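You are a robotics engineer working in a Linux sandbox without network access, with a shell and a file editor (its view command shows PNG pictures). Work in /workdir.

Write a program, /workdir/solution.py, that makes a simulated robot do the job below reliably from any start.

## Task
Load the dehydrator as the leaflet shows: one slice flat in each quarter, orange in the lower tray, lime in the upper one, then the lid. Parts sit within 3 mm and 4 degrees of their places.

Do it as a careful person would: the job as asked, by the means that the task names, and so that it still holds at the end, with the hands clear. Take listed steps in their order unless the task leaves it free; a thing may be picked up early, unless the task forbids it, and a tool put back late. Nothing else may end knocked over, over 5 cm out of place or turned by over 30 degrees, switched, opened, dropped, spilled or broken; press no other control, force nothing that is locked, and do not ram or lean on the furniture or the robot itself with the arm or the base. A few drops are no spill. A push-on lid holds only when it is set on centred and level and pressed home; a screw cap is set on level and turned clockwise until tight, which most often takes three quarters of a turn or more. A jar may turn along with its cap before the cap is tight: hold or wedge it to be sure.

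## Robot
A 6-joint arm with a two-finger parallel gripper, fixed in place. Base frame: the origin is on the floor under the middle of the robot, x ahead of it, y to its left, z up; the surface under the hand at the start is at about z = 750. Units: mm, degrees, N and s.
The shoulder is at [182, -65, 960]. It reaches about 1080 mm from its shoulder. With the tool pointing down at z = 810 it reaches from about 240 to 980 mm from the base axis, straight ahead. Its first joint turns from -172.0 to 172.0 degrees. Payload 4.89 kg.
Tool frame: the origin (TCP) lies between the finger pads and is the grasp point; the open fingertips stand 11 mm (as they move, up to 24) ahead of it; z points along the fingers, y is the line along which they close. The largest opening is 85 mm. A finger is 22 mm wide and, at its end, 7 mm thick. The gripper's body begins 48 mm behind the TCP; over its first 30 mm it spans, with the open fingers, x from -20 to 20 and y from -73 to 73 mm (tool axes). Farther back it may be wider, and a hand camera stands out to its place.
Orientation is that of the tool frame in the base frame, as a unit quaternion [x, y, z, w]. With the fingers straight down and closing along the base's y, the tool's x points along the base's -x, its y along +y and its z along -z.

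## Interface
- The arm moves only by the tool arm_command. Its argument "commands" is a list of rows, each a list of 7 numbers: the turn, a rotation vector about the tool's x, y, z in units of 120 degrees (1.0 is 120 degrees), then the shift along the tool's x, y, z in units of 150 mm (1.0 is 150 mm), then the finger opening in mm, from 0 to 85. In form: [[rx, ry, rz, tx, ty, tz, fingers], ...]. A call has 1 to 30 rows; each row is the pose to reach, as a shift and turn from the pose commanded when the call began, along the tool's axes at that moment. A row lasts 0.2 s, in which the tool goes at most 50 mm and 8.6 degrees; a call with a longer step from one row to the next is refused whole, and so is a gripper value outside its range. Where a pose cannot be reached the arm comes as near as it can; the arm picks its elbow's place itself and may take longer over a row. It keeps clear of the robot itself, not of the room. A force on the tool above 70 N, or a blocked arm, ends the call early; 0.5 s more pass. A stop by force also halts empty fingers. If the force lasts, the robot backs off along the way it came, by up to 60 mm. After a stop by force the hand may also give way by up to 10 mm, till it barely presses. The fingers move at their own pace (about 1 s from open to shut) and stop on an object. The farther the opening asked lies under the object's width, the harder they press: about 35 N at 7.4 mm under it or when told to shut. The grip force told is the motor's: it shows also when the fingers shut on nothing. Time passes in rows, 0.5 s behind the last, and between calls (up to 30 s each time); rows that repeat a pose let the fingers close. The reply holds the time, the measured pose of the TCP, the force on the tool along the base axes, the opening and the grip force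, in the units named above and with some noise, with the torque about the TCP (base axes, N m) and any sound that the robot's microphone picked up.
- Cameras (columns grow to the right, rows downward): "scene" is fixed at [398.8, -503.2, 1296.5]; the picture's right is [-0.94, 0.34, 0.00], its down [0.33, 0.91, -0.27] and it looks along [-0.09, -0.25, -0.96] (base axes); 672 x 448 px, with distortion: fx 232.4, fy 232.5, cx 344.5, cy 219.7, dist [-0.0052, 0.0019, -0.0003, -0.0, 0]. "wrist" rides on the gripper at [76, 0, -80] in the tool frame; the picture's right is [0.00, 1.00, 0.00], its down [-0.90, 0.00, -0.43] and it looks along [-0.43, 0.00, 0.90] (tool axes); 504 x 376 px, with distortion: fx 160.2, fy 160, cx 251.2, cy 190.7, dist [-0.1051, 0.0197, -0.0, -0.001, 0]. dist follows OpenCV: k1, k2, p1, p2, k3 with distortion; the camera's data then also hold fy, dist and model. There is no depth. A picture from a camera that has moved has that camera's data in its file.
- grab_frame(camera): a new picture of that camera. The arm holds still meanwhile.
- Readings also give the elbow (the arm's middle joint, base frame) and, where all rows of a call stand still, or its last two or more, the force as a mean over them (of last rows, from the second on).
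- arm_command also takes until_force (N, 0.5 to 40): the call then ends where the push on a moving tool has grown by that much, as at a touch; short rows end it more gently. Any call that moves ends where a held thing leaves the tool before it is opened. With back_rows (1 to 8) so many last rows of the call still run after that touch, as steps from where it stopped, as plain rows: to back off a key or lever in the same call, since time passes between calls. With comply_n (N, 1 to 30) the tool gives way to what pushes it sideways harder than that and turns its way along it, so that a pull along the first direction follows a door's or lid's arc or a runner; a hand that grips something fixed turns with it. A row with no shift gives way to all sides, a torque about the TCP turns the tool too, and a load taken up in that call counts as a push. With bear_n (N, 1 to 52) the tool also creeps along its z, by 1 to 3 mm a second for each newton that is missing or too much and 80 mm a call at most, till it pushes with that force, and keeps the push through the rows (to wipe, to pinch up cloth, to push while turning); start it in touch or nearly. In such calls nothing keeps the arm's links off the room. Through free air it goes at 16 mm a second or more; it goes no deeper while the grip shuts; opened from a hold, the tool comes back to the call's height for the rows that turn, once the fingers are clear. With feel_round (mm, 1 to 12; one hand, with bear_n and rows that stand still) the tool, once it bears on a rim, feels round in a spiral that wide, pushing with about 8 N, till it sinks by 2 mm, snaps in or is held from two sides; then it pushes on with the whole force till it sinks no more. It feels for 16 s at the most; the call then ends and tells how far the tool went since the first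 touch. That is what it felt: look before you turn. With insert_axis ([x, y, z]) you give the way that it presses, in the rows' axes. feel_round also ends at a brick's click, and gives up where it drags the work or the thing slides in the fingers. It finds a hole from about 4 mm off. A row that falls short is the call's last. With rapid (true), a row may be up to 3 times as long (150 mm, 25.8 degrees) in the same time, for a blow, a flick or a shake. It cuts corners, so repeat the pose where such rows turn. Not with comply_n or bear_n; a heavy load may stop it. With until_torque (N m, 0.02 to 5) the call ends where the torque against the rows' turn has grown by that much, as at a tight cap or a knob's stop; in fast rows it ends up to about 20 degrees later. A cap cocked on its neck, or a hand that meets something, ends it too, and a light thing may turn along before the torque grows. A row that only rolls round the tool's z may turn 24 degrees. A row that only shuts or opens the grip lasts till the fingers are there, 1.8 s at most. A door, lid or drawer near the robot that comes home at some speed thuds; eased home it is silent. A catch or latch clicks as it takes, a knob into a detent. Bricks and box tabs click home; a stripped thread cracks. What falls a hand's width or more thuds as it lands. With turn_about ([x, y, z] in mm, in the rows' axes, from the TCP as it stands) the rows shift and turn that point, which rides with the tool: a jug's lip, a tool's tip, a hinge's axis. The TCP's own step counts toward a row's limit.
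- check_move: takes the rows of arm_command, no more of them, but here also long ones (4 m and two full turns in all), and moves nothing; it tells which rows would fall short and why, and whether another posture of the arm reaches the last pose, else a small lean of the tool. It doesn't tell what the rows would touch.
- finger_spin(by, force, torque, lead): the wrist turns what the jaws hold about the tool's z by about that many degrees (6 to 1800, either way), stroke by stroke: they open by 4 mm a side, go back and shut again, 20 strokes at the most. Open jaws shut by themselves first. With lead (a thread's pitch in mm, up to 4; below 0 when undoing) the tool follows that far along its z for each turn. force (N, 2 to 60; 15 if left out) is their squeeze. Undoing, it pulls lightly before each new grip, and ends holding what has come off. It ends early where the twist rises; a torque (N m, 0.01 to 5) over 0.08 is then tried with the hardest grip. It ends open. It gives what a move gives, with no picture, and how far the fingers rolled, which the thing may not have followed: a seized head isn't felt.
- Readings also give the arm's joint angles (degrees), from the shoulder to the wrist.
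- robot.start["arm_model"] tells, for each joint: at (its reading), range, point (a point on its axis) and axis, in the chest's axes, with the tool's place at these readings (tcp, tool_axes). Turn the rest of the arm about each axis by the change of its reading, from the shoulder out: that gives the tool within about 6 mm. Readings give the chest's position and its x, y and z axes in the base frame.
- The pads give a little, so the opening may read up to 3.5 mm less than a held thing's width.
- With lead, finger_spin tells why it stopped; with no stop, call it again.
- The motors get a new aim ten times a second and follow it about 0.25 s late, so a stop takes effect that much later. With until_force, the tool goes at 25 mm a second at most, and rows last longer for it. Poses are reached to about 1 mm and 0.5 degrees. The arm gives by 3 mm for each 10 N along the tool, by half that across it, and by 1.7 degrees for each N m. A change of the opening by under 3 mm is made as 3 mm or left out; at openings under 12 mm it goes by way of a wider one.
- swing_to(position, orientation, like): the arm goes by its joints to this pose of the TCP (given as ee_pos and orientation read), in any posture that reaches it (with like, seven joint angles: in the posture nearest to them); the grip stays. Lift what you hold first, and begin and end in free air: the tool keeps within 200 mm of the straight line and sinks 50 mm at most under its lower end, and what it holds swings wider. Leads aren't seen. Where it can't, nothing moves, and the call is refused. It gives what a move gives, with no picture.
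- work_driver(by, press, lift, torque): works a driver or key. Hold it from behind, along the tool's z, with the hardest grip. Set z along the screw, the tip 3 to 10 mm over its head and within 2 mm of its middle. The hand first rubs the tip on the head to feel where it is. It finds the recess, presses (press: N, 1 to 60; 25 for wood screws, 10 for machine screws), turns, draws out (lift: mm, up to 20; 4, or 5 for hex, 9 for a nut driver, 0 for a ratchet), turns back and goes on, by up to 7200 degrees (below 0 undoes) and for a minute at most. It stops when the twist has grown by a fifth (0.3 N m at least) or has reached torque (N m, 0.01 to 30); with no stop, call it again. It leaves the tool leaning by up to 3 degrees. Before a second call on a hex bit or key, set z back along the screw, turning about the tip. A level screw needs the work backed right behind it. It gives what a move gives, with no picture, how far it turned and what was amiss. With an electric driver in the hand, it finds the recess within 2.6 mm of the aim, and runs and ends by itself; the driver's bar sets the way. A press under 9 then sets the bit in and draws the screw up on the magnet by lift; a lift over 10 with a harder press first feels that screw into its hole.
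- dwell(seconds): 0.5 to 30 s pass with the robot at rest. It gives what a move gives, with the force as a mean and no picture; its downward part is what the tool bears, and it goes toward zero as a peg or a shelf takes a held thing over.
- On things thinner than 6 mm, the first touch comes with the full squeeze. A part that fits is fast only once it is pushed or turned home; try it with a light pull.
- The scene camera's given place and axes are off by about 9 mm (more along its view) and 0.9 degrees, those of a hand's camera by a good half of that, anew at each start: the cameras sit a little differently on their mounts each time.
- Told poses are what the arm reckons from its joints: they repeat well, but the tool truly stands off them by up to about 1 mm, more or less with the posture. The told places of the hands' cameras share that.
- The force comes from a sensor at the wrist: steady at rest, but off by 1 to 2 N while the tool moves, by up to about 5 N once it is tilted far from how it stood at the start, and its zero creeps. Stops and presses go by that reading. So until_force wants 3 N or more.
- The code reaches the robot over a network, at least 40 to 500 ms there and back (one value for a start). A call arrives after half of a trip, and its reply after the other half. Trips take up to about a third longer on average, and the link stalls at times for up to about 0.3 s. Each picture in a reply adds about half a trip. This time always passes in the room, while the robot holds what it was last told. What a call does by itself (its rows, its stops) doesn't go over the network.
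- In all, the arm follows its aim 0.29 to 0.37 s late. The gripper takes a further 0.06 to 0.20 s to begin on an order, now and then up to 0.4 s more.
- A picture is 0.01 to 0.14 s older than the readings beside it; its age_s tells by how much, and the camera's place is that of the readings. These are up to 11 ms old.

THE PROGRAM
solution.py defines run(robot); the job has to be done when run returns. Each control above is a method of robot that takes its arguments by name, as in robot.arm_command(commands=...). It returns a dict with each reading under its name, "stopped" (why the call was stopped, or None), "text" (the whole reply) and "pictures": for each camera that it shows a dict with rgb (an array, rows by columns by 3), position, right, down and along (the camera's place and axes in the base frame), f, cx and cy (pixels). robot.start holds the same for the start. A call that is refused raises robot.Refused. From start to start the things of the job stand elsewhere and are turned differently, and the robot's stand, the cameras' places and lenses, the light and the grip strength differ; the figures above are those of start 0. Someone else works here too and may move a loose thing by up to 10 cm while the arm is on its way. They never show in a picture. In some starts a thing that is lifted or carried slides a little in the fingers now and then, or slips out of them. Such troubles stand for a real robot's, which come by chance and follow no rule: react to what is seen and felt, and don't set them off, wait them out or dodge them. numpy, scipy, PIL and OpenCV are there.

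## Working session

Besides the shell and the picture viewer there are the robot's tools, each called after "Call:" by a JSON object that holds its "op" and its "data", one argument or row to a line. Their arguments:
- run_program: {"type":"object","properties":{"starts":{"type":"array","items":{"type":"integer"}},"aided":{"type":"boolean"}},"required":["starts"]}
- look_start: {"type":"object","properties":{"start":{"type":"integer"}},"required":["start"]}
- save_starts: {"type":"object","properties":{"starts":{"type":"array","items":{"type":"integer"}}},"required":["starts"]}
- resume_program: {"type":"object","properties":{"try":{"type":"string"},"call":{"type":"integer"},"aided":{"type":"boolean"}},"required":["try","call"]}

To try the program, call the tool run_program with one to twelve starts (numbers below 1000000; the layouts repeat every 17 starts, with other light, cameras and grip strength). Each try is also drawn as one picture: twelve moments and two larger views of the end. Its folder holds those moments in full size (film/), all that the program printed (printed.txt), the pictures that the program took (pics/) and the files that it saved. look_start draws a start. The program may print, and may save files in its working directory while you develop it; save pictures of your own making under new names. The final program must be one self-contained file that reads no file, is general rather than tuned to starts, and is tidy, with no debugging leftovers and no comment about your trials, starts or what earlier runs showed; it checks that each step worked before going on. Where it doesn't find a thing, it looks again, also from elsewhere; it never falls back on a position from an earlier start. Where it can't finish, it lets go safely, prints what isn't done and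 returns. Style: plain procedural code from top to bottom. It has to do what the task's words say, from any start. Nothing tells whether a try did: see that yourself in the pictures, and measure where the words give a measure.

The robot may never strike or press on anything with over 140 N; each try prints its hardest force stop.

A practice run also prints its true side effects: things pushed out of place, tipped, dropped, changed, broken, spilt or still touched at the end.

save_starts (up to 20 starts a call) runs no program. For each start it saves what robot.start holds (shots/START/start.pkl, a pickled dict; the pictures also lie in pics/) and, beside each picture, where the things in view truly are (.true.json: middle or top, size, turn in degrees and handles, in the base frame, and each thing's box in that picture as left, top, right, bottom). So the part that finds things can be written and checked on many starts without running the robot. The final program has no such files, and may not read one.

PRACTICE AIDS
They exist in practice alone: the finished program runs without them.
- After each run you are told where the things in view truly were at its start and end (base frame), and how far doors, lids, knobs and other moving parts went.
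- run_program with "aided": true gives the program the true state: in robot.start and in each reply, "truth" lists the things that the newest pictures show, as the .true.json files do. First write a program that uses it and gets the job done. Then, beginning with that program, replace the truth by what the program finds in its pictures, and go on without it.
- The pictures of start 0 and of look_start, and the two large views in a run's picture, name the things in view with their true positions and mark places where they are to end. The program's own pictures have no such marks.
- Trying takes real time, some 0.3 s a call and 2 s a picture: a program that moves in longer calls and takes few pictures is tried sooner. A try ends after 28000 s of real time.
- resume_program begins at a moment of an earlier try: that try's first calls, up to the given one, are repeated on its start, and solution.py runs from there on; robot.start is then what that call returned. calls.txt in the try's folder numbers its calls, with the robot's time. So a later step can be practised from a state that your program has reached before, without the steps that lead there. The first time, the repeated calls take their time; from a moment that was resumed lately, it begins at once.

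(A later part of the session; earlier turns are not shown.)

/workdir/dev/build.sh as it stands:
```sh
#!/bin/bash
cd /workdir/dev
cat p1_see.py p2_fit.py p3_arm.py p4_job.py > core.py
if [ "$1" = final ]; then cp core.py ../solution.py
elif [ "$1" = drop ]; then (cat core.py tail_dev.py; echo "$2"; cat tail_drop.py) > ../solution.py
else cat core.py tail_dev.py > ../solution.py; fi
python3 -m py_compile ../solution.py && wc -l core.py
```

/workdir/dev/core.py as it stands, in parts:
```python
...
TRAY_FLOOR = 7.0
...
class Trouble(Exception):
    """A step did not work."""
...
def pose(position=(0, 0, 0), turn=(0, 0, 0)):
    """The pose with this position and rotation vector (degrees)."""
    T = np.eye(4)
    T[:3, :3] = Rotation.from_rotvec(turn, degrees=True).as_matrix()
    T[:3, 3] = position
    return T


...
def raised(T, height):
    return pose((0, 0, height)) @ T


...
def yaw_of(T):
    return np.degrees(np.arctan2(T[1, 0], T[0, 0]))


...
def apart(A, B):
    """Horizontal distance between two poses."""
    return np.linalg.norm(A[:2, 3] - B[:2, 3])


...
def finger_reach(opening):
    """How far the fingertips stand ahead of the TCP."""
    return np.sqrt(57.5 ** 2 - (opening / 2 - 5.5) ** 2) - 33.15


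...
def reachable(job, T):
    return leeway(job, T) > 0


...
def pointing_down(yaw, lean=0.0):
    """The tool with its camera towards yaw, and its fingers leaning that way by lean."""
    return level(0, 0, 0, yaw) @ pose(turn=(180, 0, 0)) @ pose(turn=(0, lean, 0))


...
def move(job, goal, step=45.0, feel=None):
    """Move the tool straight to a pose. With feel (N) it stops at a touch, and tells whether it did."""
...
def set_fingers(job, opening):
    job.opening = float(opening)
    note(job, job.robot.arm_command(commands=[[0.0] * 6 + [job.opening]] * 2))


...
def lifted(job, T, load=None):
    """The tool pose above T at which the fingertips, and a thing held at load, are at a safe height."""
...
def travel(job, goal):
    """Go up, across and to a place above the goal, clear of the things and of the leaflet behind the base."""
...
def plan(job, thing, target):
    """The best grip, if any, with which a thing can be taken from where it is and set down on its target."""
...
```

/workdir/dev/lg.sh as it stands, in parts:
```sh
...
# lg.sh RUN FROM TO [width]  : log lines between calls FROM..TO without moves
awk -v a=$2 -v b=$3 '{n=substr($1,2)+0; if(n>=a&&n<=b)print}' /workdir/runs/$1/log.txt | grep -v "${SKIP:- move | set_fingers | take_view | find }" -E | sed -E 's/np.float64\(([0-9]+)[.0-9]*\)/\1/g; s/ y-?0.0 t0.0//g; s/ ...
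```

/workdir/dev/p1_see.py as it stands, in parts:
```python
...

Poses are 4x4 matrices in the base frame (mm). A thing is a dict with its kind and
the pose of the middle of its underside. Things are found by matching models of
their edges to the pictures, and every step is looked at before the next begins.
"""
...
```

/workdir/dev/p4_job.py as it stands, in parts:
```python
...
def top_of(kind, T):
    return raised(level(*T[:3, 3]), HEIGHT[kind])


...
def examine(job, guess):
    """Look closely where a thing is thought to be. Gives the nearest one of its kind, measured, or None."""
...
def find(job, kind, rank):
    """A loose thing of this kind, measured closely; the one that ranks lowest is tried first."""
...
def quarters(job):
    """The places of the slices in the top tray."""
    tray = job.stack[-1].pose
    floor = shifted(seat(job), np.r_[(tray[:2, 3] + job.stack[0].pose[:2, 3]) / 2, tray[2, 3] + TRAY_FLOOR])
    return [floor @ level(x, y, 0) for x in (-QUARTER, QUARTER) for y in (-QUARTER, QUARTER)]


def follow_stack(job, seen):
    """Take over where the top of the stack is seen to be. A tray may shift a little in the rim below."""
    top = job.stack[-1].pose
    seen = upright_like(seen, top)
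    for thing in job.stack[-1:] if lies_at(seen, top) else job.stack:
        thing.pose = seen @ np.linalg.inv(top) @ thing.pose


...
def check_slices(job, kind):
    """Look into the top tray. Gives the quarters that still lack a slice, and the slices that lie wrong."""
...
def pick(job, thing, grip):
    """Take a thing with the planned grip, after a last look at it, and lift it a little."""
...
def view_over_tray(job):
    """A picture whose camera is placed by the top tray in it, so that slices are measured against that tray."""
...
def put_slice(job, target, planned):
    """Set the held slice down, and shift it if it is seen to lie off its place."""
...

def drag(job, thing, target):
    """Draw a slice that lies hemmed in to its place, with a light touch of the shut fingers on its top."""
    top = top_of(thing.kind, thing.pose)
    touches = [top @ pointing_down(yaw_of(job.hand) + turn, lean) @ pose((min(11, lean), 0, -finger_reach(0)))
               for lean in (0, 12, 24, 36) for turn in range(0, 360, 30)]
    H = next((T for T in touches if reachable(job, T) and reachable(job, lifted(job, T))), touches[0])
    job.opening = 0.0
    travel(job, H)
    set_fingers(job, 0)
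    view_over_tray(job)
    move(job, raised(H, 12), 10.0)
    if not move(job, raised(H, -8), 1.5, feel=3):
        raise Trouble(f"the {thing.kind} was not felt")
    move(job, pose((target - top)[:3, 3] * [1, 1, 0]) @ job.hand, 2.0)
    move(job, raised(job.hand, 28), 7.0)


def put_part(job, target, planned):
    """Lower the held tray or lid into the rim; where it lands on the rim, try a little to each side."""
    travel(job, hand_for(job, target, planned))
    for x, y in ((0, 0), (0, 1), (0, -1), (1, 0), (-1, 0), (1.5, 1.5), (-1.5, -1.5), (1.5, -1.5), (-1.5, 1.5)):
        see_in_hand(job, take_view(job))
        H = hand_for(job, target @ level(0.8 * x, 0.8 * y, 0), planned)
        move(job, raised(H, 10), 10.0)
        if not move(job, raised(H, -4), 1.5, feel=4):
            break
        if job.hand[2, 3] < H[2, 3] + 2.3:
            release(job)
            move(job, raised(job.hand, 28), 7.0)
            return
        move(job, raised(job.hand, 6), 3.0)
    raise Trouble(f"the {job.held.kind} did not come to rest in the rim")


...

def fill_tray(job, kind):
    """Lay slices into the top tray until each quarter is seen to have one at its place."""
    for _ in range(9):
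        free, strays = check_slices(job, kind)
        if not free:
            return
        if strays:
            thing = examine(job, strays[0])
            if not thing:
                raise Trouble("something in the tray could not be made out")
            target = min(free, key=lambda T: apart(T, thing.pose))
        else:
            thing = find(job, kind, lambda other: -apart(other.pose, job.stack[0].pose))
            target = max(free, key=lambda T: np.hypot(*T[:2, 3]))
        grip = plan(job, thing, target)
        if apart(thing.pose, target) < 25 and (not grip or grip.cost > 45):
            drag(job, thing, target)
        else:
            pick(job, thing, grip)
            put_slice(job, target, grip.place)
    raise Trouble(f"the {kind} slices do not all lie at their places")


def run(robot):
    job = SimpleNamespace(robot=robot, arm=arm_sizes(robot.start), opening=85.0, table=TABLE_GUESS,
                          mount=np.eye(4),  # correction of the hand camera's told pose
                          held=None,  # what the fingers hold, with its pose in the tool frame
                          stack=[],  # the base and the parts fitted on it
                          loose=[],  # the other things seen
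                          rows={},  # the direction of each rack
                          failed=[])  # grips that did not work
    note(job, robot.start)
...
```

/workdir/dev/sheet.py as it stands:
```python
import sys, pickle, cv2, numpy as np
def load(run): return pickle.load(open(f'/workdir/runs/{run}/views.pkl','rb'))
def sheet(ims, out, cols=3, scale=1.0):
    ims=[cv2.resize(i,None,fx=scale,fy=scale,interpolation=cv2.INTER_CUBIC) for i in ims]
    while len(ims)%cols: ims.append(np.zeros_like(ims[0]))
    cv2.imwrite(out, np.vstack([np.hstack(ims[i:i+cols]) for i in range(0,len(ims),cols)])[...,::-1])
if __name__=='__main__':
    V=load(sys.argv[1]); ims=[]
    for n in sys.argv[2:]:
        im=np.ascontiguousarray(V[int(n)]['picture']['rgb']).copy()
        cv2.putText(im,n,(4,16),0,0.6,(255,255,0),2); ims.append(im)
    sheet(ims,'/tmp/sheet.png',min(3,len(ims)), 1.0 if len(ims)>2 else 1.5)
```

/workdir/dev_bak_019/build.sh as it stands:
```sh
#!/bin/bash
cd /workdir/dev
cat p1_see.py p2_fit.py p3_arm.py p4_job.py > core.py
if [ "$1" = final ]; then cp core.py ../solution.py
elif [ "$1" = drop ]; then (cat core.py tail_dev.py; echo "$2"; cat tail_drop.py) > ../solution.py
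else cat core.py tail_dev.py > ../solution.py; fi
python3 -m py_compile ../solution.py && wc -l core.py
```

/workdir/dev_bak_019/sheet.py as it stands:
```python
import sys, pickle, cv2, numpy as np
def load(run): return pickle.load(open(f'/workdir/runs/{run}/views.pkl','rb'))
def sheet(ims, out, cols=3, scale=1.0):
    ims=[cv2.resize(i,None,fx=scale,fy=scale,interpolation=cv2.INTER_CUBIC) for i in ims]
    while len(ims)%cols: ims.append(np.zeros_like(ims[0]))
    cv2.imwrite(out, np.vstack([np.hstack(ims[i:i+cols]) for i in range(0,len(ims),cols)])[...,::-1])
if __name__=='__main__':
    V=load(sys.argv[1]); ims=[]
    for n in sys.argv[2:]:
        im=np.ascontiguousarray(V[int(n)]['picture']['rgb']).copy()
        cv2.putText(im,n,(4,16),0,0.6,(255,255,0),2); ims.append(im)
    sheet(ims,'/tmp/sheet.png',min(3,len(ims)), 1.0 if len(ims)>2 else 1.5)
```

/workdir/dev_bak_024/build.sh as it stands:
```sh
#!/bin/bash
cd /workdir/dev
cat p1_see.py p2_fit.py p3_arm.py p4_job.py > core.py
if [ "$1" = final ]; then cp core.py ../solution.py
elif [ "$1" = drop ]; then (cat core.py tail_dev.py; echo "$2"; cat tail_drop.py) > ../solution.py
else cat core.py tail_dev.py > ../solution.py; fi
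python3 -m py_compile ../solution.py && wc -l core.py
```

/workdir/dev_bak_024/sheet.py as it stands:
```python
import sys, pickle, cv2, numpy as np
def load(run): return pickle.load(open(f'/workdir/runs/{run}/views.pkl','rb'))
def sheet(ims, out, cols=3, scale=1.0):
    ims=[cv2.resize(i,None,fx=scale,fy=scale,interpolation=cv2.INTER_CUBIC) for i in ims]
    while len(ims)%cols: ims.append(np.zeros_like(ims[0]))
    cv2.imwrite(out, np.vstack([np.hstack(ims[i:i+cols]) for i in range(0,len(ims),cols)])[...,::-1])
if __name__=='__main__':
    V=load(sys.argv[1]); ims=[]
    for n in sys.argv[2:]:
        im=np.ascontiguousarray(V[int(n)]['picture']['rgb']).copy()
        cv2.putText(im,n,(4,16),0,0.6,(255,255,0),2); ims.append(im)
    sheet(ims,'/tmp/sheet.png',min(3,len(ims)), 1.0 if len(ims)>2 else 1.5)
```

```bash
cd /workdir/dev; for r in 025_start61 025_start55 025_start48; do echo == $r; grep -A6 -E "DROP" ../runs/$r/log.txt >/dev/null; grep -E "DROP|drag|plan .*(orange|lime)\([0-9.,-]*,8[0-9][0-9]" ../runs/$r/log.txt | sed -E 's/ \[base.*//; s/ y-?0.0 t0.0//g; s/place \(.*open/open/' | cut -c1-190; done; grep -B7 -A8 " drag " ../runs/025_start61/log.txt | grep -E "move|TRUTH" | sed -E 's/ y-?0.0 t0.0//g' | cut -c1-170 | head -24
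```

```text
== 025_start61
[60 114s] DROP orange (422.0,-733.4,861.5)
[71 125s] plan [orange(422.5,-732.7,815.0)q0.90 (428.7,-740.4,815.0 y0.8 t0.0)] -> None 
[78 145s] drag [orange(422.5,-732.7,815.0)q0.90 (428.7,-740.4,815.0 y0.8 t0.0)] -> None 
[85 150s] plan [orange(423.3,-733.4,815.0)q0.84 (428.6,-740.5,815.0 y0.8 t0.0)] -> None 
[92 174s] drag [orange(423.3,-733.4,815.0)q0.84 (428.6,-740.5,815.0 y0.8 t0.0)] -> None 
[99 180s] plan [orange(424.1,-734.7,815.0)q0.84 (428.6,-740.4,815.0 y0.8 t0.0)] -> cost 52.5 pick (427.6,-738.3,833.9 y-45.0 t0.0) open 56.0 
[106 201s] drag [orange(424.1,-734.7,815.0)q0.84 (428.6,-740.4,815.0 y0.8 t0.0)] -> None 
[113 207s] plan [orange(425.1,-735.9,815.0)q0.83 (428.8,-740.6,815.0 y0.8 t0.0)] -> cost 38.7 pick (428.6,-739.5,833.9 y-45.0 t0.0) open 56.0 
[166 284s] DROP orange (499.4,-752.0,860.3 y-0.0 t0.1)
[177 295s] plan [orange(500.0,-744.3,815.0)q0.81 (510.7,-739.2,815.0 y0.7 t0.0)] -> cost 55.6 pick (503.8,-741.1,833.9 y40.0 t0.0) open 56.0 
[184 318s] drag [orange(500.0,-744.3,815.0)q0.81 (510.7,-739.2,815.0 y0.7 t0.0)] -> None 
[191 324s] plan [orange(505.2,-740.2,815.0)q0.75 (510.7,-739.2,815.0 y0.7 t0.0)] -> cost 37.5 pick (505.2,-740.2,833.9 y40.0 t0.0) open 56.0 
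[288 459s] DROP lime (418.0,-833.7,884.7 y0.0 t0.1)
[299 469s] plan [lime(418.2,-833.9,840.0)q0.96 (429.6,-822.0,840.0 y0.5 t0.0)] -> None 
[306 485s] drag [lime(418.2,-833.9,840.0)q0.96 (429.6,-822.0,840.0 y0.5 t0.0)] -> None 
[313 491s] plan [lime(424.3,-826.1,840.0)q0.93 (429.6,-821.9,840.0 y0.5 t0.0)] -> cost 49.3 pick (428.3,-822.1,861.2 y45.0 t8.0) open 50.0 
[320 507s] drag [lime(424.3,-826.1,840.0)q0.93 (429.6,-821.9,840.0 y0.5 t0.0)] -> None 
[327 512s] plan [lime(427.0,-822.8,840.0)q0.96 (429.6,-821.9,840.0 y0.5 t0.0)] -> cost 29.7 pick (430.9,-818.9,861.2 y45.0 t8.0) open 56.0 
[336 529s] DROP lime (523.0,-747.8,882.4)
[347 539s] plan [lime(523.7,-747.3,841.6 y-0.0 t6.2)q0.96 (510.9,-739.2,840.0 y0.5 t0.0)] -> cost 69.3 pick (517.2,-745.2,861.0 y-30.1 t6.2) open 50.0 
[354 559s] drag [lime(523.7,-747.3,841.6 y-0.0 t6.2)q0.96 (510.9,-739.2,840.0 y0.5 t0.0)] -> None 
[361 566s] plan [lime(517.0,-743.2,840.0)q0.90 (510.7,-739.3,840.0 y0.5 t0.0)] -> cost 21.1 pick (517.0,-743.2,859.9) open 50.0 
[392 611s] DROP lime (417.4,-727.4,883.9 y0.0 t0.3)
[403 621s] plan [lime(417.4,-728.3,840.0)q1.00 (429.0,-739.9,840.0 y0.5 t0.0)] -> None 
[410 640s] drag [lime(417.4,-728.3,840.0)q1.00 (429.0,-739.9,840.0 y0.5 t0.0)] -> None 
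[417 646s] plan [lime(420.6,-730.9,840.0)q0.96 (428.9,-739.9,840.0 y0.5 t0.0)] -> cost 62.7 pick (424.2,-734.5,859.9 y-45.0 t0.0) open 50.0 
[424 663s] drag [lime(420.6,-730.9,840.0)q0.96 (428.9,-739.9,840.0 y0.5 t0.0)] -> None 
[431 669s] plan [lime(423.2,-734.1,840.0)q0.97 (428.9,-739.9,840.0 y0.5 t0.0)] -> cost 32.7 pick (426.8,-737.6,859.9 y-45.0 t0.0) open 50.0 
== 025_start55
[87 144s] DROP orange (457.2,-754.9,861.3 y-0.5 t0.5)
[98 154s] plan [orange(459.1,-755.3,823.6 y0.1 t4.8)q0.93 (449.8,-766.7,815.1 y1.3 t0.0)] -> cost 13.0 pick (452.6,-756.1,842.0 y5.1 t4.8) open 62.0 
[107 170s] DROP orange (359.5,-677.2,861.0 y-0.0 t5.0)
[118 180s] plan [orange(450.2,-763.3,815.1)q0.71 (449.7,-766.5,815.1 y1.3 t0.0)] -> cost 29.0 pick (447.0,-767.2,834.0 y50.0 t0.0) open 56.0 
[146 223s] plan [orange(358.4,-678.0,815.1)q0.90 (366.2,-686.4,815.1 y1.3 t0.0)] -> None 
[153 244s] drag [orange(358.4,-678.0,815.1)q0.90 (366.2,-686.4,815.1 y1.3 t0.0)] -> None 
[160 250s] plan [orange(360.8,-680.3,815.1)q0.82 (366.3,-686.4,815.1 y1.3 t0.0)] -> cost 62.8 pick (364.4,-683.8,834.0 y-45.0 t0.0) open 56.0 
[167 270s] drag [orange(360.8,-680.3,815.1)q0.82 (366.3,-686.4,815.1 y1.3 t0.0)] -> None 
[174 276s] plan [orange(362.5,-682.1,815.1)q0.90 (366.4,-686.4,815.1 y1.3 t0.0)] -> cost 38.1 pick (366.0,-685.6,834.0 y-45.0 t0.0) open 56.0 
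[227 352s] DROP orange (437.1,-696.5,860.3 y-0.0 t0.3)
[238 362s] plan [orange(436.9,-697.2,815.1)q0.75 (448.0,-684.9,815.1 y1.2 t0.0)] -> cost 91.6 pick (441.2,-692.9,836.4 y-135.0 t18.0) open 62.0 
[245 385s] drag [orange(436.9,-697.2,815.1)q0.75 (448.0,-684.9,815.1 y1.2 t0.0)] -> None 
[252 394s] plan [orange(443.8,-688.3,815.1)q0.71 (448.4,-684.6,815.1 y1.3 t0.0)] -> cost 32.6 pick (443.8,-688.3,834.0 y45.0 t0.0) open 56.0 
[261 416s] DROP orange (459.5,-774.9,858.9 y-0.0 t0.2)
[272 427s] plan [orange(460.3,-776.6,820.0 y-0.0 t1.0)q0.75 (449.8,-766.5,815.1 y1.3 t0.0)] -> None 
[279 445s] drag [orange(460.3,-776.6,820.0 y-0.0 t1.0)q0.75 (449.8,-766.5,815.1 y1.3 t0.0)] -> None 
[285 449s] plan [orange(454.1,-771.1,820.4 y-0.0 t2.0)q0.82 (449.9,-766.5,815.1 y1.3 t0.0)] -> cost 50.8 pick (450.6,-766.9,839.2 y-45.0 t2.0) open 56.0 
[292 466s] drag [orange(454.1,-771.1,820.4 y-0.0 t2.0)q0.82 (449.9,-766.5,815.1 y1.3 t0.0)] -> None 
[298 473s] plan [orange(451.8,-768.5,821.9 y-0.1 t1.8)q0.90 (450.1,-766.4,815.1 y1.3 t0.0)] -> cost 22.5 pick (448.4,-764.4,840.7 y-45.1 t1.8) open 56.0 
[307 491s] DROP orange (357.6,-698.5,860.7 y-0.1 t1.5)
[318 502s] plan [orange(356.9,-698.6,821.1 y0.2 t2.0)q0.85 (366.4,-686.5,815.1 y1.2 t0.0)] -> cost 49.7 pick (357.0,-699.3,840.0 y-19.8 t2.0) open 62.0 
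[325 530s] drag [orange(356.9,-698.6,821.1 y0.2 t2.0)q0.85 (366.4,-686.5,815.1 y1.2 t0.0)] -> None 
[331 536s] plan [orange(362.4,-691.7,821.1 y-0.0 t0.8)q0.89 (366.3,-686.5,815.1 y1.3 t0.0)] -> cost 14.9 pick (366.7,-694.4,840.1 y-35.0 t0.8) open 62.0 
[359 569s] plan [orange(369.6,-689.6,820.7 y0.0 t1.1)q0.83 (366.4,-686.5,815.1 y1.3 t0.0)] -> cost 22.4 pick (369.5,-689.0,840.6 y-44.9 t6.3) open 62.0 
[387 606s] plan [orange(443.5,-759.9,817.5 y-0.1 t9.4)q0.83 (450.2,-766.6,815.1 y1.3 t0.0)] -> cost 46.7 pick (443.9,-763.2,836.8 y-45.6 t9.4) open 56.0 
[394 626s] drag [orange(443.5,-759.9,817.5 y-0.1 t9.4)q0.83 (450.2,-766.6,815.1 y1.3 t0.0)] -> None 
[403 633s] plan [orange(444.0,-760.3,817.5 y0.0 t8.1)q0.93 (450.1,-766.7,815.1 y1.3 t0.0)] -> cost 34.5 pick (444.9,-763.1,836.9 y-45.4 t8.1) open 56.0 
[432 677s] plan [orange(369.2,-689.1,822.3 y0.0 t2.2)q0.84 (366.3,-686.2,815.1 y1.3 t0.0)] -> cost 23.2 pick (369.9,-689.2,841.2 y140.0 t2.2) open 62.0 
== 025_start48
[79 141s] DROP orange (458.3,-693.3,859.4 y-0.0 t0.1)
[90 151s] plan [orange(458.7,-692.8,814.0)q0.84 (468.1,-682.3,814.0 y84.3 t0.0)] -> None 
[97 175s] drag [orange(458.7,-692.8,814.0)q0.84 (468.1,-682.3,814.0 y84.3 t0.0)] -> None 
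[104 180s] plan [orange(460.8,-688.3,814.0)q0.86 (468.1,-682.4,814.0 y84.3 t0.0)] -> cost 46.1 pick (464.9,-685.4,833.0 y35.0 t0.0) open 56.0 
[111 201s] drag [orange(460.8,-688.3,814.0)q0.86 (468.1,-682.4,814.0 y84.3 t0.0)] -> None 
[118 206s] plan [orange(462.0,-687.2,814.0)q0.80 (468.2,-682.3,814.0 y84.3 t0.0)] -> cost 33.3 pick (466.1,-684.3,833.0 y35.0 t0.0) open 56.0 
[171 286s] DROP orange (559.4,-682.1,859.6 y-0.0 t0.3)
[182 296s] plan [orange(558.9,-681.2,814.0)q0.83 (549.7,-690.3,814.0 y84.4 t0.0)] -> None 
[189 314s] drag [orange(558.9,-681.2,814.0)q0.83 (549.7,-690.3,814.0 y84.4 t0.0)] -> None 
[196 321s] plan [orange(557.1,-682.1,814.0)q0.77 (549.7,-690.4,814.0 y84.4 t0.0)] -> None 
[203 340s] drag [orange(557.1,-682.1,814.0)q0.77 (549.7,-690.4,814.0 y84.4 t0.0)] -> None 
[210 347s] plan [orange(555.3,-683.3,814.0)q0.81 (549.7,-690.4,814.0 y84.4 t0.0)] -> None 
[217 367s] drag [orange(555.3,-683.3,814.0)q0.81 (549.7,-690.4,814.0 y84.4 t0.0)] -> None 
[224 372s] plan [orange(551.7,-687.1,814.0)q0.79 (549.8,-690.4,814.0 y84.4 t0.0)] -> cost 24.2 pick (547.8,-690.3,833.0 y40.0 t0.0) open 56.0 
[233 388s] DROP orange (450.4,-771.1,857.1 y0.0 t0.1)
[244 399s] plan [orange(450.7,-771.0,814.0)q0.89 (460.0,-763.9,814.0 y84.4 t0.0)] -> None 
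[251 415s] drag [orange(450.7,-771.0,814.0)q0.89 (460.0,-763.9,814.0 y84.4 t0.0)] -> None 
[258 421s] plan [orange(451.6,-769.4,814.0)q0.95 (460.0,-763.9,814.0 y84.4 t0.0)] -> None 
[265 439s] drag [orange(451.6,-769.4,814.0)q0.95 (460.0,-763.9,814.0 y84.4 t0.0)] -> None 
[272 445s] plan [orange(455.7,-765.3,814.0)q0.88 (460.1,-763.9,814.0 y84.3 t0.0)] -> cost 28.6 pick (459.8,-762.4,833.0 y35.0 t0.0) open 56.0 
[303 489s] DROP orange (551.6,-761.7,859.9 y0.0 t0.1)
[314 499s] plan [orange(551.7,-761.4,819.6 y-0.1 t1.7)q0.88 (541.7,-772.0,814.0 y84.3 t0.0)] -> cost 50.1 pick (546.9,-763.1,839.7 y25.1 t5.3) open 62.0 
[321 515s] drag [orange(551.7,-761.4,819.6 y-0.1 t1.7)q0.88 (541.7,-772.0,814.0 y84.3 t0.0)] -> None 
[328 520s] plan [orange(547.7,-764.5,820.4 y-0.3 t1.7)q0.82 (541.6,-772.0,814.0 y84.3 t0.0)] -> cost 34.0 pick (543.3,-760.5,840.2 y-40.2 t7.7) open 62.0 
[72 136s] move [(422.5,-732.7,880.0 y-10.2 t0.0) 45.0] -> False at (422.2,-732.8,879.6 y-10.3 t0.5) w26.0 F1.1
[75 139s] move [(422.5,-732.7,857.1 y-10.2 t0.0) 10.0] -> False at (422.4,-733.1,857.1 y-10.3 t0.2) w0.0 F26.3
[76 142s] move [(422.5,-732.7,837.1 y-10.2 t0.0) 1.5] -> True at (422.2,-733.2,845.2 y-9.8 t0.2) w0.0 F25.7 feel
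[77 143s] move [(428.4,-740.9,845.2 y-9.8 t0.2) 2.0] -> False at (429.1,-739.8,845.0 y-9.8 t0.2) w0.0 F25.2
[78 145s] move [(429.1,-739.8,873.0 y-9.8 t0.2) 7.0] -> False at (429.1,-740.6,873.5 y-9.8 t0.1) w0.0 F25.7
[79 146s] move [(429.1,-740.6,880.0 y-9.8 t0.1) 45.0] -> False at (429.1,-740.3,879.8 y-9.8 t0.2) w85.2 F0.7
[80 147s] move [(408.7,-770.1,943.0 y-9.8 t0.0) 45.0] -> False at (408.5,-770.0,942.0 y-9.8 t0.4) w85.2 F0.2
[81 147s] TRUTH [('orange', 422, -734, 817, 169, 0)]
[86 166s] move [(423.3,-733.4,880.0 y-9.8 t0.0) 45.0] -> False at (423.2,-733.1,879.6 y-9.8 t0.5) w0.0 F29.1
[89 168s] move [(423.3,-733.4,857.1 y-9.8 t0.0) 10.0] -> False at (423.6,-733.6,856.9 y-9.8 t0.2) w0.0 F28.8
[90 171s] move [(423.3,-733.4,837.1 y-9.8 t0.0) 1.5] -> True at (423.5,-733.2,845.0 y-9.8 t0.2) w0.0 F28.6 feel
[91 173s] move [(428.8,-740.3,845.0 y-9.8 t0.2) 2.0] -> False at (428.6,-740.9,845.2 y-9.8 t0.2) w0.0 F28.6
[92 174s] move [(428.6,-740.9,873.2 y-9.8 t0.2) 7.0] -> False at (428.5,-740.8,873.0 y-9.8 t0.2) w0.0 F29.0
[93 176s] move [(428.5,-740.8,880.0 y-9.8 t0.2) 45.0] -> False at (428.3,-740.5,879.8 y-9.8 t0.3) w83.6 F0.0
[94 177s] move [(408.6,-770.3,943.0 y-9.8 t0.0) 45.0] -> False at (408.8,-770.1,942.6 y-9.8 t0.0) w85.2 F0.1
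[95 177s] TRUTH [('orange', 423, -735, 817, 169, 0)]
[100 193s] move [(424.1,-734.7,880.0 y-9.8 t0.0) 45.0] -> False at (424.0,-734.5,880.0 y-9.8 t0.2) w18.8 F1.0
[103 195s] move [(424.1,-734.7,857.1 y-9.8 t0.0) 10.0] -> False at (424.2,-735.5,856.5 y-9.8 t0.1) w0.0 F25.8
[104 198s] move [(424.1,-734.7,837.1 y-9.8 t0.0) 1.5] -> True at (424.1,-734.7,844.9 y-9.8 t0.1) w0.0 F26.8 feel
[105 200s] move [(428.6,-740.4,844.9 y-9.8 t0.1) 2.0] -> False at (428.7,-740.7,845.1 y-9.8 t0.1) w0.0 F26.0
[106 201s] move [(428.7,-740.7,873.1 y-9.8 t0.1) 7.0] -> False at (428.4,-740.6,873.0 y-9.8 t0.2) w0.0 F25.7
[107 203s] move [(428.4,-740.6,880.0 y-9.8 t0.2) 45.0] -> False at (428.6,-740.3,879.4 y-9.8 t0.4) w84.0 F0.1
[108 204s] move [(408.5,-770.2,943.0 y-9.8 t0.0) 45.0] -> False at (408.9,-770.7,942.7 y-9.8 t0.2) w84.8 F0.1
[109 204s] TRUTH [('orange', 424, -736, 817, 169, 0)]
```

```bash
cd /workdir/dev; python3 - <<'E'
s=open('p4_job.py').read()
old=s[s.index('def drag('):s.index('def put_part(')]
new='''def drag(job, thing, place):
    """Draw a slice that lies hemmed in towards a place, with a light press of the shut fingers on its top."""
    top = top_of(thing.kind, thing.pose)
    touches = [top @ pointing_down(yaw_of(job.hand) + turn, lean) @ pose((min(11, lean), 0, -finger_reach(0)))
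               for lean in (0, 12, 24, 36) for turn in range(0, 360, 30)]
    H = next((T for T in touches if reachable(job, T) and reachable(job, lifted(job, T))), touches[0])
    job.opening = 0.0
    travel(job, H)
    set_fingers(job, 0)
    view_over_tray(job)
    move(job, raised(H, 12), 10.0)
    if not move(job, raised(H, -8), 1.5, feel=3):
        raise Trouble(f"the {thing.kind} was not felt")
    H = raised(job.hand, -1.2)
    share = 0.7 if lies_high(job, thing) else 1.0
    move(job, H)
    move(job, pose(share * (place - top)[:3, 3] * [1, 1, 0]) @ H, 2.0)
    move(job, raised(job.hand, 28), 7.0)


'''
s=s.replace(old,new)
old=s[s.index('def fill_tray('):s.index('def run(')]
new='''def fill_tray(job, kind):
    """Lay slices into the top tray until each quarter is seen to have one at its place."""
    for _ in range(9):
        free, strays = check_slices(job, kind)
        if not free:
            return
        if strays:
            thing = examine(job, strays[0])
            if not thing:
                raise Trouble("something in the tray could not be made out")
            target = (max if lies_high(job, thing) else min)(free, key=lambda T: apart(T, thing.pose))
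        else:
            thing = find(job, kind, lambda other: -apart(other.pose, job.stack[0].pose))
            target = max(free, key=lambda T: np.hypot(*T[:2, 3]))
        grip = plan(job, thing, target)
        nearest = min(quarters(job), key=lambda T: apart(T, thing.pose))
        if strays and (not grip or (grip.cost > 60 and apart(thing.pose, nearest) > 8)):
            drag(job, thing, nearest)
        else:
            pick(job, thing, grip)
            put_slice(job, target, grip.place)
    raise Trouble(f"the {kind} slices do not all lie at their places")


'''
s=s.replace(old,new)
s=s.replace('''def follow_stack(job, seen):''','''def lies_high(job, thing):
    """Whether a slice lies above the top tray's floor. It may then hide another one in a quarter that looks free."""
    return thing.pose[2, 3] > job.stack[-1].pose[2, 3] + TRAY_FLOOR + 2


def follow_stack(job, seen):''')
open('p4_job.py','w').write(s)
E
./build.sh drop "DROP_SEED=3; DROP_MAX=5; DROP_NEAR=0.0; DROP_P=dict(tray=0,lid=0,orange=0.5,lime=0.7); DROP_AT=[(50,50),(-50,-49),(49,-30),(-48,50),(29,29),(50,-50),(-50,29)]"
```

```text
1243 core.py
```

Call:
{"op": "run_program", "data": {
  "starts": [58,55,48],
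  "aided": true
}}

```text
start 58: the program ran to its end; ended at 597 s after 420 calls; force stops 0; side effects: none; picture: runs/026_start58/film.png
truly, at the start (base frame, mm): dehydrator base middle [328.0, -768.0, 781.0], turned -175.0 degrees; drying tray middle [563.0, -767.0, 765.0], turned -179.0 degrees; orange slice middle [597.0, -591.0, 767.0], turned -175.0 degrees; orange slice middle [532.0, -597.0, 767.0], turned -135.0 degrees; orange slice middle [467.0, -602.0, 767.0], turned -95.0 degrees; orange slice middle [402.0, -608.0, 767.0], turned -55.0 degrees; drying tray middle [95.0, -777.0, 765.0], turned -171.0 degrees; lime slice middle [303.0, -622.0, 767.0], turned 168.0 degrees; lime slice middle [240.0, -608.0, 767.0], turned -152.0 degrees; lime slice middle [177.0, -594.0, 767.0], turned -112.0 degrees; lime slice middle [113.0, -580.0, 767.0], turned -72.0 degrees; dehydrator lid middle [-131.0, -715.0, 765.0], turned 61.0 degrees; draining rack middle [208.0, -601.0, 757.0], turned 168.0 degrees
truly, at the end (base frame, mm): dehydrator base middle [328.0, -768.0, 781.0], turned -175.0 degrees; drying tray middle [327.0, -770.0, 822.0], turned -175.0 degrees; drying tray middle [327.0, -770.0, 847.0], turned -175.0 degrees; dehydrator lid middle [327.0, -770.0, 872.0], turned 95.0 degrees; leaflet middle [243.0, -989.0, 883.0], turned -180.0 degrees; draining rack middle [208.0, -601.0, 757.0], turned 168.0 degrees; draining rack middle [499.0, -600.0, 757.0], turned -175.0 degrees
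At the orange slices: the orange was dropped on purpose.
At the orange slices: the orange was dropped on purpose.
At the orange slices: the orange was dropped on purpose.
At the orange slices: the orange was dropped on purpose.
At the orange slices: the orange was dropped on purpose.
At the orange slices: the fingers missed the orange.
The dehydrator is loaded.

start 55: the program ran to its end; ended at 501 s after 358 calls; force stops 0; side effects: none; picture: runs/026_start55/film.png
truly, at the start (base frame, mm): dehydrator base middle [407.0, -724.0, 781.0], turned -179.0 degrees; drying tray middle [609.0, -744.0, 765.0], turned 178.0 degrees; orange slice middle [718.0, -572.0, 767.0], turned -180.0 degrees; orange slice middle [653.0, -572.0, 767.0], turned -140.0 degrees; orange slice middle [588.0, -572.0, 767.0], turned -100.0 degrees; orange slice middle [523.0, -572.0, 767.0], turned -60.0 degrees; drying tray middle [186.0, -724.0, 765.0], turned -175.0 degrees; lime slice middle [418.0, -585.0, 767.0], turned 169.0 degrees; lime slice middle [355.0, -572.0, 767.0], turned -151.0 degrees; lime slice middle [291.0, -560.0, 767.0], turned -111.0 degrees; lime slice middle [227.0, -547.0, 767.0], turned -71.0 degrees; dehydrator lid middle [-13.0, -744.0, 765.0], turned 93.0 degrees; draining rack middle [323.0, -566.0, 757.0], turned 169.0 degrees; draining rack middle [620.0, -572.0, 757.0], turned -180.0 degrees
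truly, at the end (base frame, mm): dehydrator base middle [407.0, -724.0, 781.0], turned -179.0 degrees; drying tray middle [406.0, -726.0, 822.0], turned -179.0 degrees; drying tray middle [406.0, -726.0, 847.0], turned -179.0 degrees; dehydrator lid middle [407.0, -726.0, 872.0], turned 91.0 degrees; draining rack middle [323.0, -566.0, 757.0], turned 169.0 degrees; leaflet middle [441.0, -941.0, 883.0], turned -179.0 degrees; draining rack middle [620.0, -572.0, 757.0], turned -180.0 degrees
At the lower tray: the tray is no longer where it was.
At the orange slices: the orange was dropped on purpose.
At the orange slices: the orange was dropped on purpose.
At the lime slices: the lime was dropped on purpose.
At the lime slices: the lime was dropped on purpose.
At the lime slices: the lime was dropped on purpose.
The dehydrator is loaded.

start 48: the program ran to its end; ended at 503 s after 354 calls; force stops 0; side effects: none; picture: runs/026_start48/film.png
truly, at the start (base frame, mm): dehydrator base middle [432.0, -723.0, 781.0], turned -6.0 degrees; drying tray middle [712.0, -685.0, 765.0], turned -94.0 degrees; orange slice middle [659.0, -526.0, 767.0], turned -172.0 degrees; orange slice middle [595.0, -534.0, 767.0], turned -132.0 degrees; orange slice middle [531.0, -543.0, 767.0], turned -92.0 degrees; orange slice middle [466.0, -552.0, 767.0], turned -52.0 degrees; drying tray middle [229.0, -737.0, 765.0], turned -173.0 degrees; lime slice middle [374.0, -571.0, 767.0], turned 179.0 degrees; lime slice middle [309.0, -570.0, 767.0], turned -141.0 degrees; lime slice middle [244.0, -569.0, 767.0], turned -101.0 degrees; lime slice middle [179.0, -567.0, 767.0], turned -61.0 degrees; dehydrator lid middle [0.0, -633.0, 765.0],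 turned -54.0 degrees; tea towel middle [-511.0, -561.0, 911.0], its own corners [[-745.0, -896.0, 911.0], [-282.0, -892.0, 912.0], [-274.0, -230.0, 911.0], [-737.0, -235.0, 911.0]], 100% lying open
truly, at the end (base frame, mm): dehydrator base middle [432.0, -723.0, 781.0], turned -6.0 degrees; drying tray middle [432.0, -721.0, 822.0], turned -96.0 degrees; drying tray middle [432.0, -721.0, 847.0], turned 174.0 degrees; dehydrator lid middle [433.0, -721.0, 872.0], turned -96.0 degrees; leaflet middle [420.0, -941.0, 883.0], turned 180.0 degrees; draining rack middle [277.0, -569.0, 757.0], turned 179.0 degrees; draining rack middle [563.0, -539.0, 757.0], turned -172.0 degrees
At the lower tray: the tray is no longer where it was.
At the orange slices: the orange was dropped on purpose.
At the orange slices: the orange was dropped on purpose.
At the orange slices: the orange was dropped on purpose.
At the orange slices: the orange was dropped on purpose.
At the orange slices: the orange was dropped on purpose.
The dehydrator is loaded.
```

```bash
cd /workdir/dev; python3 ev.py 026; for r in 026_start58 026_start55 026_start48; do echo == $r; grep -E "DROP|drag|plan .*(orange|lime)\([0-9.,-]*,8[0-9][0-9]" ../runs/$r/log.txt | sed -E 's/ \[base.*//; s/ y-?0.0 t0.0//g; s/pick \(.*open/open/' | cut -c1-150; done
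```

```text
026_start48 8 slices vs base max 1.8 vs tray max 1.2 z [817, 842] parts [(1.0, 822, 0), (1.0, 847, 0), (1.3, 872, 0)]
026_start55 8 slices vs base max 2.3 vs tray max 2.3 z [817, 842] parts [(1.4, 822, 0), (1.4, 847, 0), (1.0, 872, 0)]
026_start58 8 slices vs base max 1.8 vs tray max 2.2 z [817, 842] parts [(1.5, 822, 0), (1.5, 847, 0), (1.5, 872, 0)]
== 026_start58
[57 90s] DROP orange (282.4,-823.3,860.5 y0.0 t0.4)
[68 100s] plan [orange(281.8,-818.0,813.7)q0.95 (290.1,-814.4,813.7 y4.9 t0.0)] -> cost 63.7 open 56.0 
[76 119s] drag [orange(281.8,-818.0,813.7)q0.95 (290.1,-814.4,813.7 y4.9 t0.0)] -> None 
[92 141s] DROP orange (379.3,-796.5,860.4 y-0.1 t0.3)
[103 152s] plan [orange(379.1,-796.7,813.7)q0.75 (371.9,-807.3,813.7 y4.8 t0.0)] -> None 
[111 169s] drag [orange(379.1,-796.7,813.7)q0.75 (371.9,-807.3,813.7 y4.8 t0.0)] -> None 
[140 204s] plan [orange(288.5,-813.8,813.7)q0.83 (289.5,-814.4,813.7 y4.7 t0.0)] -> cost 29.1 open 56.0 
[149 221s] DROP orange (275.8,-724.8,855.2 y0.0 t0.2)
[160 232s] plan [orange(276.2,-725.4,813.7)q0.85 (283.4,-732.5,813.7 y4.8 t0.0)] -> None 
[168 250s] drag [orange(276.2,-725.4,813.7)q0.85 (283.4,-732.5,813.7 y4.8 t0.0)] -> None 
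[188 280s] DROP orange (354.0,-739.1,859.3 y0.0 t0.1)
[199 290s] plan [orange(354.1,-739.3,817.8 y0.5 t2.1)q0.74 (290.1,-814.4,813.7 y4.8 t0.0)] -> cost 37.2 open 62.0 
[208 309s] DROP orange (381.4,-815.5,858.8 y0.5 t2.2)
[219 319s] plan [orange(381.8,-815.4,819.9 y-0.0 t2.8)q0.83 (289.9,-814.5,813.7 y4.8 t0.0)] -> None 
[227 334s] drag [orange(381.8,-815.4,819.9 y-0.0 t2.8)q0.83 (371.6,-807.7,813.7 y4.8 t0.0)] -> None 
[233 340s] plan [orange(375.2,-809.9,819.7 y-0.1 t1.9)q0.85 (290.2,-814.2,813.7 y4.8 t0.0)] -> cost 33.1 open 56.0 
[255 371s] plan [orange(364.4,-723.0,815.5 y-1.7 t7.4)q0.82 (365.2,-726.1,813.7 y4.8 t0.0)] -> cost 29.8 open 56.0 
[271 394s] plan [orange(365.7,-803.2,813.7)q0.83 (372.2,-807.9,813.7 y4.7 t0.0)] -> cost 30.6 open 56.0 
== 026_start55
[139 200s] DROP orange (457.6,-755.0,861.4)
[150 211s] plan [orange(458.7,-754.1,823.6 y0.1 t6.7)q0.84 (366.1,-686.1,815.0 y1.3 t0.0)] -> cost 10.0 open 62.0 
[159 225s] DROP orange (359.3,-677.5,861.0 y0.1 t6.7)
[170 235s] plan [orange(357.7,-677.0,815.0)q0.89 (366.2,-685.9,815.0 y1.3 t0.0)] -> None 
[178 254s] drag [orange(357.7,-677.0,815.0)q0.89 (366.2,-685.9,815.0 y1.3 t0.0)] -> None 
[238 328s] DROP lime (375.7,-694.2,883.7 y-0.0 t0.1)
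[249 339s] plan [lime(376.0,-695.1,840.0)q0.90 (365.8,-686.0,840.0 y1.3 t0.0)] -> cost 39.8 open 50.0 
[280 387s] DROP lime (357.0,-780.7,882.1 y0.0 t0.3)
[291 398s] plan [lime(356.8,-781.2,840.0)q0.91 (367.7,-767.8,840.0 y1.3 t0.0)] -> None 
[299 416s] drag [lime(356.8,-781.2,840.0)q0.91 (367.7,-767.8,840.0 y1.3 t0.0)] -> None 
[315 436s] DROP lime (461.5,-692.8,883.1)
[326 447s] plan [lime(462.0,-691.9,840.0)q0.93 (447.8,-684.0,840.0 y1.3 t0.0)] -> cost 74.9 open 50.0 
[334 464s] drag [lime(462.0,-691.9,840.0)q0.93 (447.8,-684.0,840.0 y1.3 t0.0)] -> None 
== 026_start48
[70 112s] DROP orange (465.1,-695.2,860.7 y0.0 t0.1)
[81 123s] plan [orange(466.4,-697.6,817.4 y-2.5 t8.2)q0.75 (388.4,-757.8,814.2 y83.8 t0.0)] -> cost 42.1 open 62.0 
[90 144s] DROP orange (477.7,-776.0,859.4 y-2.5 t8.2)
[101 156s] plan [orange(477.7,-776.0,814.2)q0.97 (469.9,-766.2,814.2 y83.9 t0.0)] -> None 
[109 174s] drag [orange(477.7,-776.0,814.2)q0.97 (469.9,-766.2,814.2 y83.9 t0.0)] -> None 
[125 195s] DROP orange (387.4,-687.8,860.5 y-0.0 t0.1)
[136 205s] plan [orange(386.9,-680.0,814.2)q0.82 (397.1,-675.9,814.2 y83.9 t0.0)] -> cost 52.4 open 56.0 
[167 254s] DROP orange (489.1,-675.8,859.8 y-0.0 t0.4)
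[178 264s] plan [orange(488.4,-675.1,814.2)q0.82 (478.6,-684.0,814.2 y83.9 t0.0)] -> None 
[186 286s] drag [orange(488.4,-675.1,814.2)q0.82 (478.6,-684.0,814.2 y83.9 t0.0)] -> None 
[202 307s] DROP orange (378.0,-764.1,860.5 y-0.0 t0.2)
[213 317s] plan [orange(378.7,-763.9,814.2)q0.93 (388.1,-756.7,814.2 y83.9 t0.0)] -> None 
[221 334s] drag [orange(378.7,-763.9,814.2)q0.93 (388.1,-756.7,814.2 y83.9 t0.0)] -> None 
```

```bash
cd /workdir/dev; cat p2_fit.py; ./build.sh final; awk 'length>120{print FILENAME": "FNR}' ../solution.py; python3 -m pyflakes ../solution.py 2>&1 | head; grep -n -i -E "start [0-9]|trial|debug|truth|open\(" ../solution.py
```

```text
def measure(view, kind, T, window):
    """Search across each edge of the model, window mm to either side, for the picture's edge."""
    size = grain(view, T)
    step = size / 4
    points, normals, places, across, looked_at = [], [], [], [], 0
    for group in (group for group in MODELS[kind] if group.fine):
        visible = in_sight(view, apply(T, group.points))
        if not visible.any():
            continue
        looked_at += visible.sum()
        P, N = group.points[visible], group.normals[visible]
        tangent = np.cross(N, [0, 0, 1])
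        sigma = max(0.85 * size, 0.55 * group.order) / step
        inner, margin = int(max(window, size) / step) + 1, int(3 * sigma)
        offsets = np.arange(-inner - margin, inner + margin + 1) * step
        lines = P[:, None] + offsets[:, None] * N[:, None]
        values = np.mean([sample(view, group.channel, apply(T, lines + side * tangent[:, None]))
                          for side in (-1.2, 0, 1.2)], 0)
        mean = values.mean(1, keepdims=True)
        response = gaussian_filter1d((values - mean) / (mean + 15), sigma, order=group.order)
        response = group.sign * sigma ** group.order * response[:, margin:-margin]
        peak = response.argmax(1)
        good = (peak > 0) & (peak < 2 * inner) & (response.max(1) > 0.012)
        before, at, after = (response[good, peak[good] + i] for i in (-1, 0, 1))
        shift = (peak[good] - inner + 0.5 * (before - after) / (before - 2 * at + after - 1e-9)) * step
        edge = P[good] + shift[:, None] * N[good]
        place = pixels(view, apply(T, edge))
        along = pixels(view, apply(T, edge + tangent[good])) - place
        points.append(P[good])
        normals.append(N[good])
        places.append(place)
        across.append(along[:, ::-1] * [1, -1] / (np.linalg.norm(along, axis=1, keepdims=True) + 1e-9))
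    return SimpleNamespace(view=view, looked_at=looked_at,
                           points=np.vstack(points + [np.zeros((0, 3))]),
                           normals=np.vstack(normals + [np.zeros((0, 3))]),
                           places=np.vstack(places + [np.zeros((0, 2))]),
                           across=np.vstack(across + [np.zeros((0, 2))]))


def misfit(marks, T, growth=0.0, camera=None):
    """Pixels between the measured edges and the model at T."""
    model = pixels(marks.view, apply(T, marks.points + growth * marks.normals), camera)
    return ((model - marks.places) * marks.across).sum(1)


def solve(errors, slack, x):
    """Robust least squares from x on; slack tells how far each unknown may be expected to leave zero."""
    prior = 0.25 / np.square(slack)
    for scale in (4, 2, 1, 0.6, 0.4, 0.4, 0.4):
        e = errors(x)
        J = np.stack([(errors(x + nudge) - e) * 1e3 for nudge in np.eye(len(x)) * 1e-3], 1)
        weighted = J.T / (1 + (e / scale) ** 2)
        x = x - np.linalg.solve(weighted @ J + np.diag(prior), weighted @ e + prior * x)
    return x


def fit(views, kind, guess, rise=0.05, tilt=0.02, windows=(3.0, 2.0, 2.0)):
    """Refine a thing's pose. It may rise (mm) and tilt (degrees) about this much from the guess."""
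    round_one = kind in SLICES
    slack = [20, 20, rise, tilt, tilt, 0.01 if round_one else 10, 0.5 if round_one else 0.01]
    x = np.zeros(7)

    def errors(x):
        return np.concatenate([misfit(m, guess @ pose(x[:3], x[3:6]), x[6]) for m in marks])

    for window in windows:
        marks = [measure(view, kind, guess @ pose(x[:3], x[3:6]), window) for view in views]
        x = solve(errors, slack, x)
    everything = len(views) * sum(len(group.points) for group in MODELS[kind] if group.fine)
    looked_at = max(sum(m.looked_at for m in marks), 0.35 * everything)
    quality = (abs(errors(x)) < 0.6).sum() / looked_at if abs(x[6]) < 1.3 else 0.0
    return SimpleNamespace(kind=kind, pose=guess @ pose(x[:3], x[3:6]), quality=quality, marks=marks)


def colour(view, T, kind):
    """What the rind of a slice at this pose shows: "orange", "lime", "glare" or nothing."""
    points = apply(T, circles(HALF_SIZE[kind] - np.array([0, 0.7, 1.4, 2.1]), 6, 24)[0])
    points = points[in_sight(view, points)]
    if len(points) < 30:
        return None
    rgb = sample(view, "rgb", points[None])[0].clip(0, 255)
    red, green, blue = rgb.T
    yellow = np.maximum(red, green) - blue
    purity = yellow / (rgb.max(1) + 20)
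    if np.quantile(purity, 0.75) < 0.15:
        return "glare" if np.median(rgb) > 160 else None
    redness = ((red - green) / (yellow.clip(0) + 5))[purity >= np.median(purity)]
    return "orange" if np.quantile(redness, [0.05, 0.6]).mean() > 0.1 else "lime"


def is_there(thing):
    return thing.quality > 0.55


def has_colour(view, thing):
    return colour(view, thing.pose, thing.kind) in (thing.kind, "glare")


def covered(view, tray):
    """Points of a tray's floor around which something hides the mesh."""
    line = np.arange(-70, 71, 3.5)
    points = apply(tray, np.stack([*np.meshgrid(line, line), np.full((len(line), len(line)), 6.5)], -1))
    light = sample(view, "light", points)
    bars = (light[:-1:2, :-1:2] + light[2::2, :-1:2] + light[:-1:2, 2::2] + light[2::2, 2::2]) / 4
    plain = (bars - light[1::2, 1::2] < 0.2 * bars) & in_sight(view, points[1::2, 1::2])
    plain[8:12, 8:12] = False  # the hub
    return points[1::2, 1::2][cv2.erode(plain.astype(np.uint8), np.ones((3, 3)), borderValue=0) > 0]


def propped(kind, floor, tilt):
    """The height of a thing that is tilted this much, with its low side on a floor."""
    return floor + HALF_SIZE[kind] * np.sin(np.radians(tilt))


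def spot(view, kind, around, radius, floors, count=2, tilts=(0,), **freedom):
    """The things of a kind that a close view shows near a place, on floors of these heights, best first."""
    step = float(np.clip(grain(view, around), 1.25, 2.0)) if len(tilts) == 1 else 2.0
    matches = [match for z in floors for tilt in tilts
               for match in scan(view, kind, level(*around[:2, 3], propped(kind, z, tilt)), radius, step, count, tilt)]
    fits = [fit([view], kind, T, **freedom) for score, T in matches if score > 0.2]
    found = []
    for thing in sorted(filter(is_there, fits), key=lambda thing: -thing.quality):
        if all(apart(thing.pose, other.pose) > 20 for other in found):
            found.append(thing)
    return found


def glimpse(view, kinds, around, radius, table):
    """Rough poses of the loose things that a far view shows, best first."""
    least = {"base": 0.38, "tray": 0.46, "lid": 0.29, "orange": 0.38, "lime": 0.38}
    found = []
    for kind in kinds:
        z = table + (RACK_HEIGHT if kind in SLICES else 0)
        for score, T in scan(view, kind, level(*around[:2, 3], z), radius, 2.0, 10 if kind in SLICES else 3):
            room = 30 if kind in SLICES else 110
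            taken = any(apart(T, other.pose) < room for other in found)
            thing = SimpleNamespace(kind=kind, pose=T, quality=score)
            if score > least[kind] and not taken and (kind not in SLICES or has_colour(view, thing)):
                found.append(thing)
    return found
1243 core.py
python3.13: No module named pyflakes
```

```bash
cd /workdir/dev; python3 - <<'E'
s=open('p1_see.py').read()
s=s.replace('''Poses are 4x4 matrices in the base frame (mm). A thing is a dict with its kind and
the pose of the middle of its underside. Things are found by matching models of
their edges to the pictures, and every step is looked at before the next begins.''','''Poses are 4x4 matrices in the base frame (mm). A thing has a kind and the pose of the
middle of its underside. Things are found by matching models of their edges to the
pictures, and every step is looked at before the next begins.''')
open('p1_see.py','w').write(s)
E
./build.sh final; md5sum ../solution.py; cat verify.py
```

```text
1243 core.py
40c1be9e113c2dfa9cace73ae2b48671  ../solution.py
# unaided runs: find the top views of each full tray in pics/, measure slices against the tray, and draw them
from core import *
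import sys,glob,json,os,re
from PIL import Image
def pic(f):
    d=json.load(open(f[:-4]+'.json')); d['rgb']=np.array(Image.open(f).convert('RGB')); return d
rows=[]
for arg in sys.argv[1:]:
    run,x,y=arg.split(':'); x,y=float(x),float(y)
    files=sorted(glob.glob(f'/workdir/runs/{run}/pics/*wrist.png'),key=lambda f:int(os.path.basename(f).split('_')[0]))
    tiles=[]; txt=run
    for kind,z in (('orange',807),('lime',832)):
        best=None
        for f in files[::-1]:
            d=json.load(open(f[:-4]+'.json')); p=np.array(d['position'])
            if np.hypot(p[0]-x,p[1]-y)>75 or abs(p[2]-(z+30+185))>9: continue
            view=make_view(pic(f))
            t=spot(view,'tray',level(x,y,z),25,z+np.array([-8,-4,0,4,8]),1,rise=10,tilt=3)
            if not t: continue
            T=t[0].pose; S=[fit([view],kind,T@level(a,b,7),windows=(4.,2.,2.)) for a in (-41,41) for b in (-41,41)]
            if all(s.quality>0.6 and has_colour(view,s) for s in S): best=(view,T,S,f); break
        if not best: txt+=f' {kind}: NOT SEEN FULL'; tiles.append(np.zeros((200,200,3),np.uint8)); continue
        view,T,S,f=best
        e=[np.hypot(*(abs((np.linalg.inv(T)@s.pose)[:2,3])-41)) for s in S]
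        txt+=f' | {kind} {os.path.basename(f)[:3]} off '+' '.join(f'{v:.1f}' for v in e)
        line=np.linspace(-90,90,200); P=np.stack([*np.meshgrid(line,-line),np.full((200,200),13.)],-1)
        im=sample(view,'rgb',apply(T,P)).clip(0,255).astype(np.uint8).copy()
        cv2.putText(im,run.split('start')[1],(2,14),0,0.5,(255,0,255),2); tiles.append(im)
    print(txt); rows.append(np.vstack(tiles))
cv2.imwrite('/tmp/verify.png',np.hstack(rows)[...,::-1])
```

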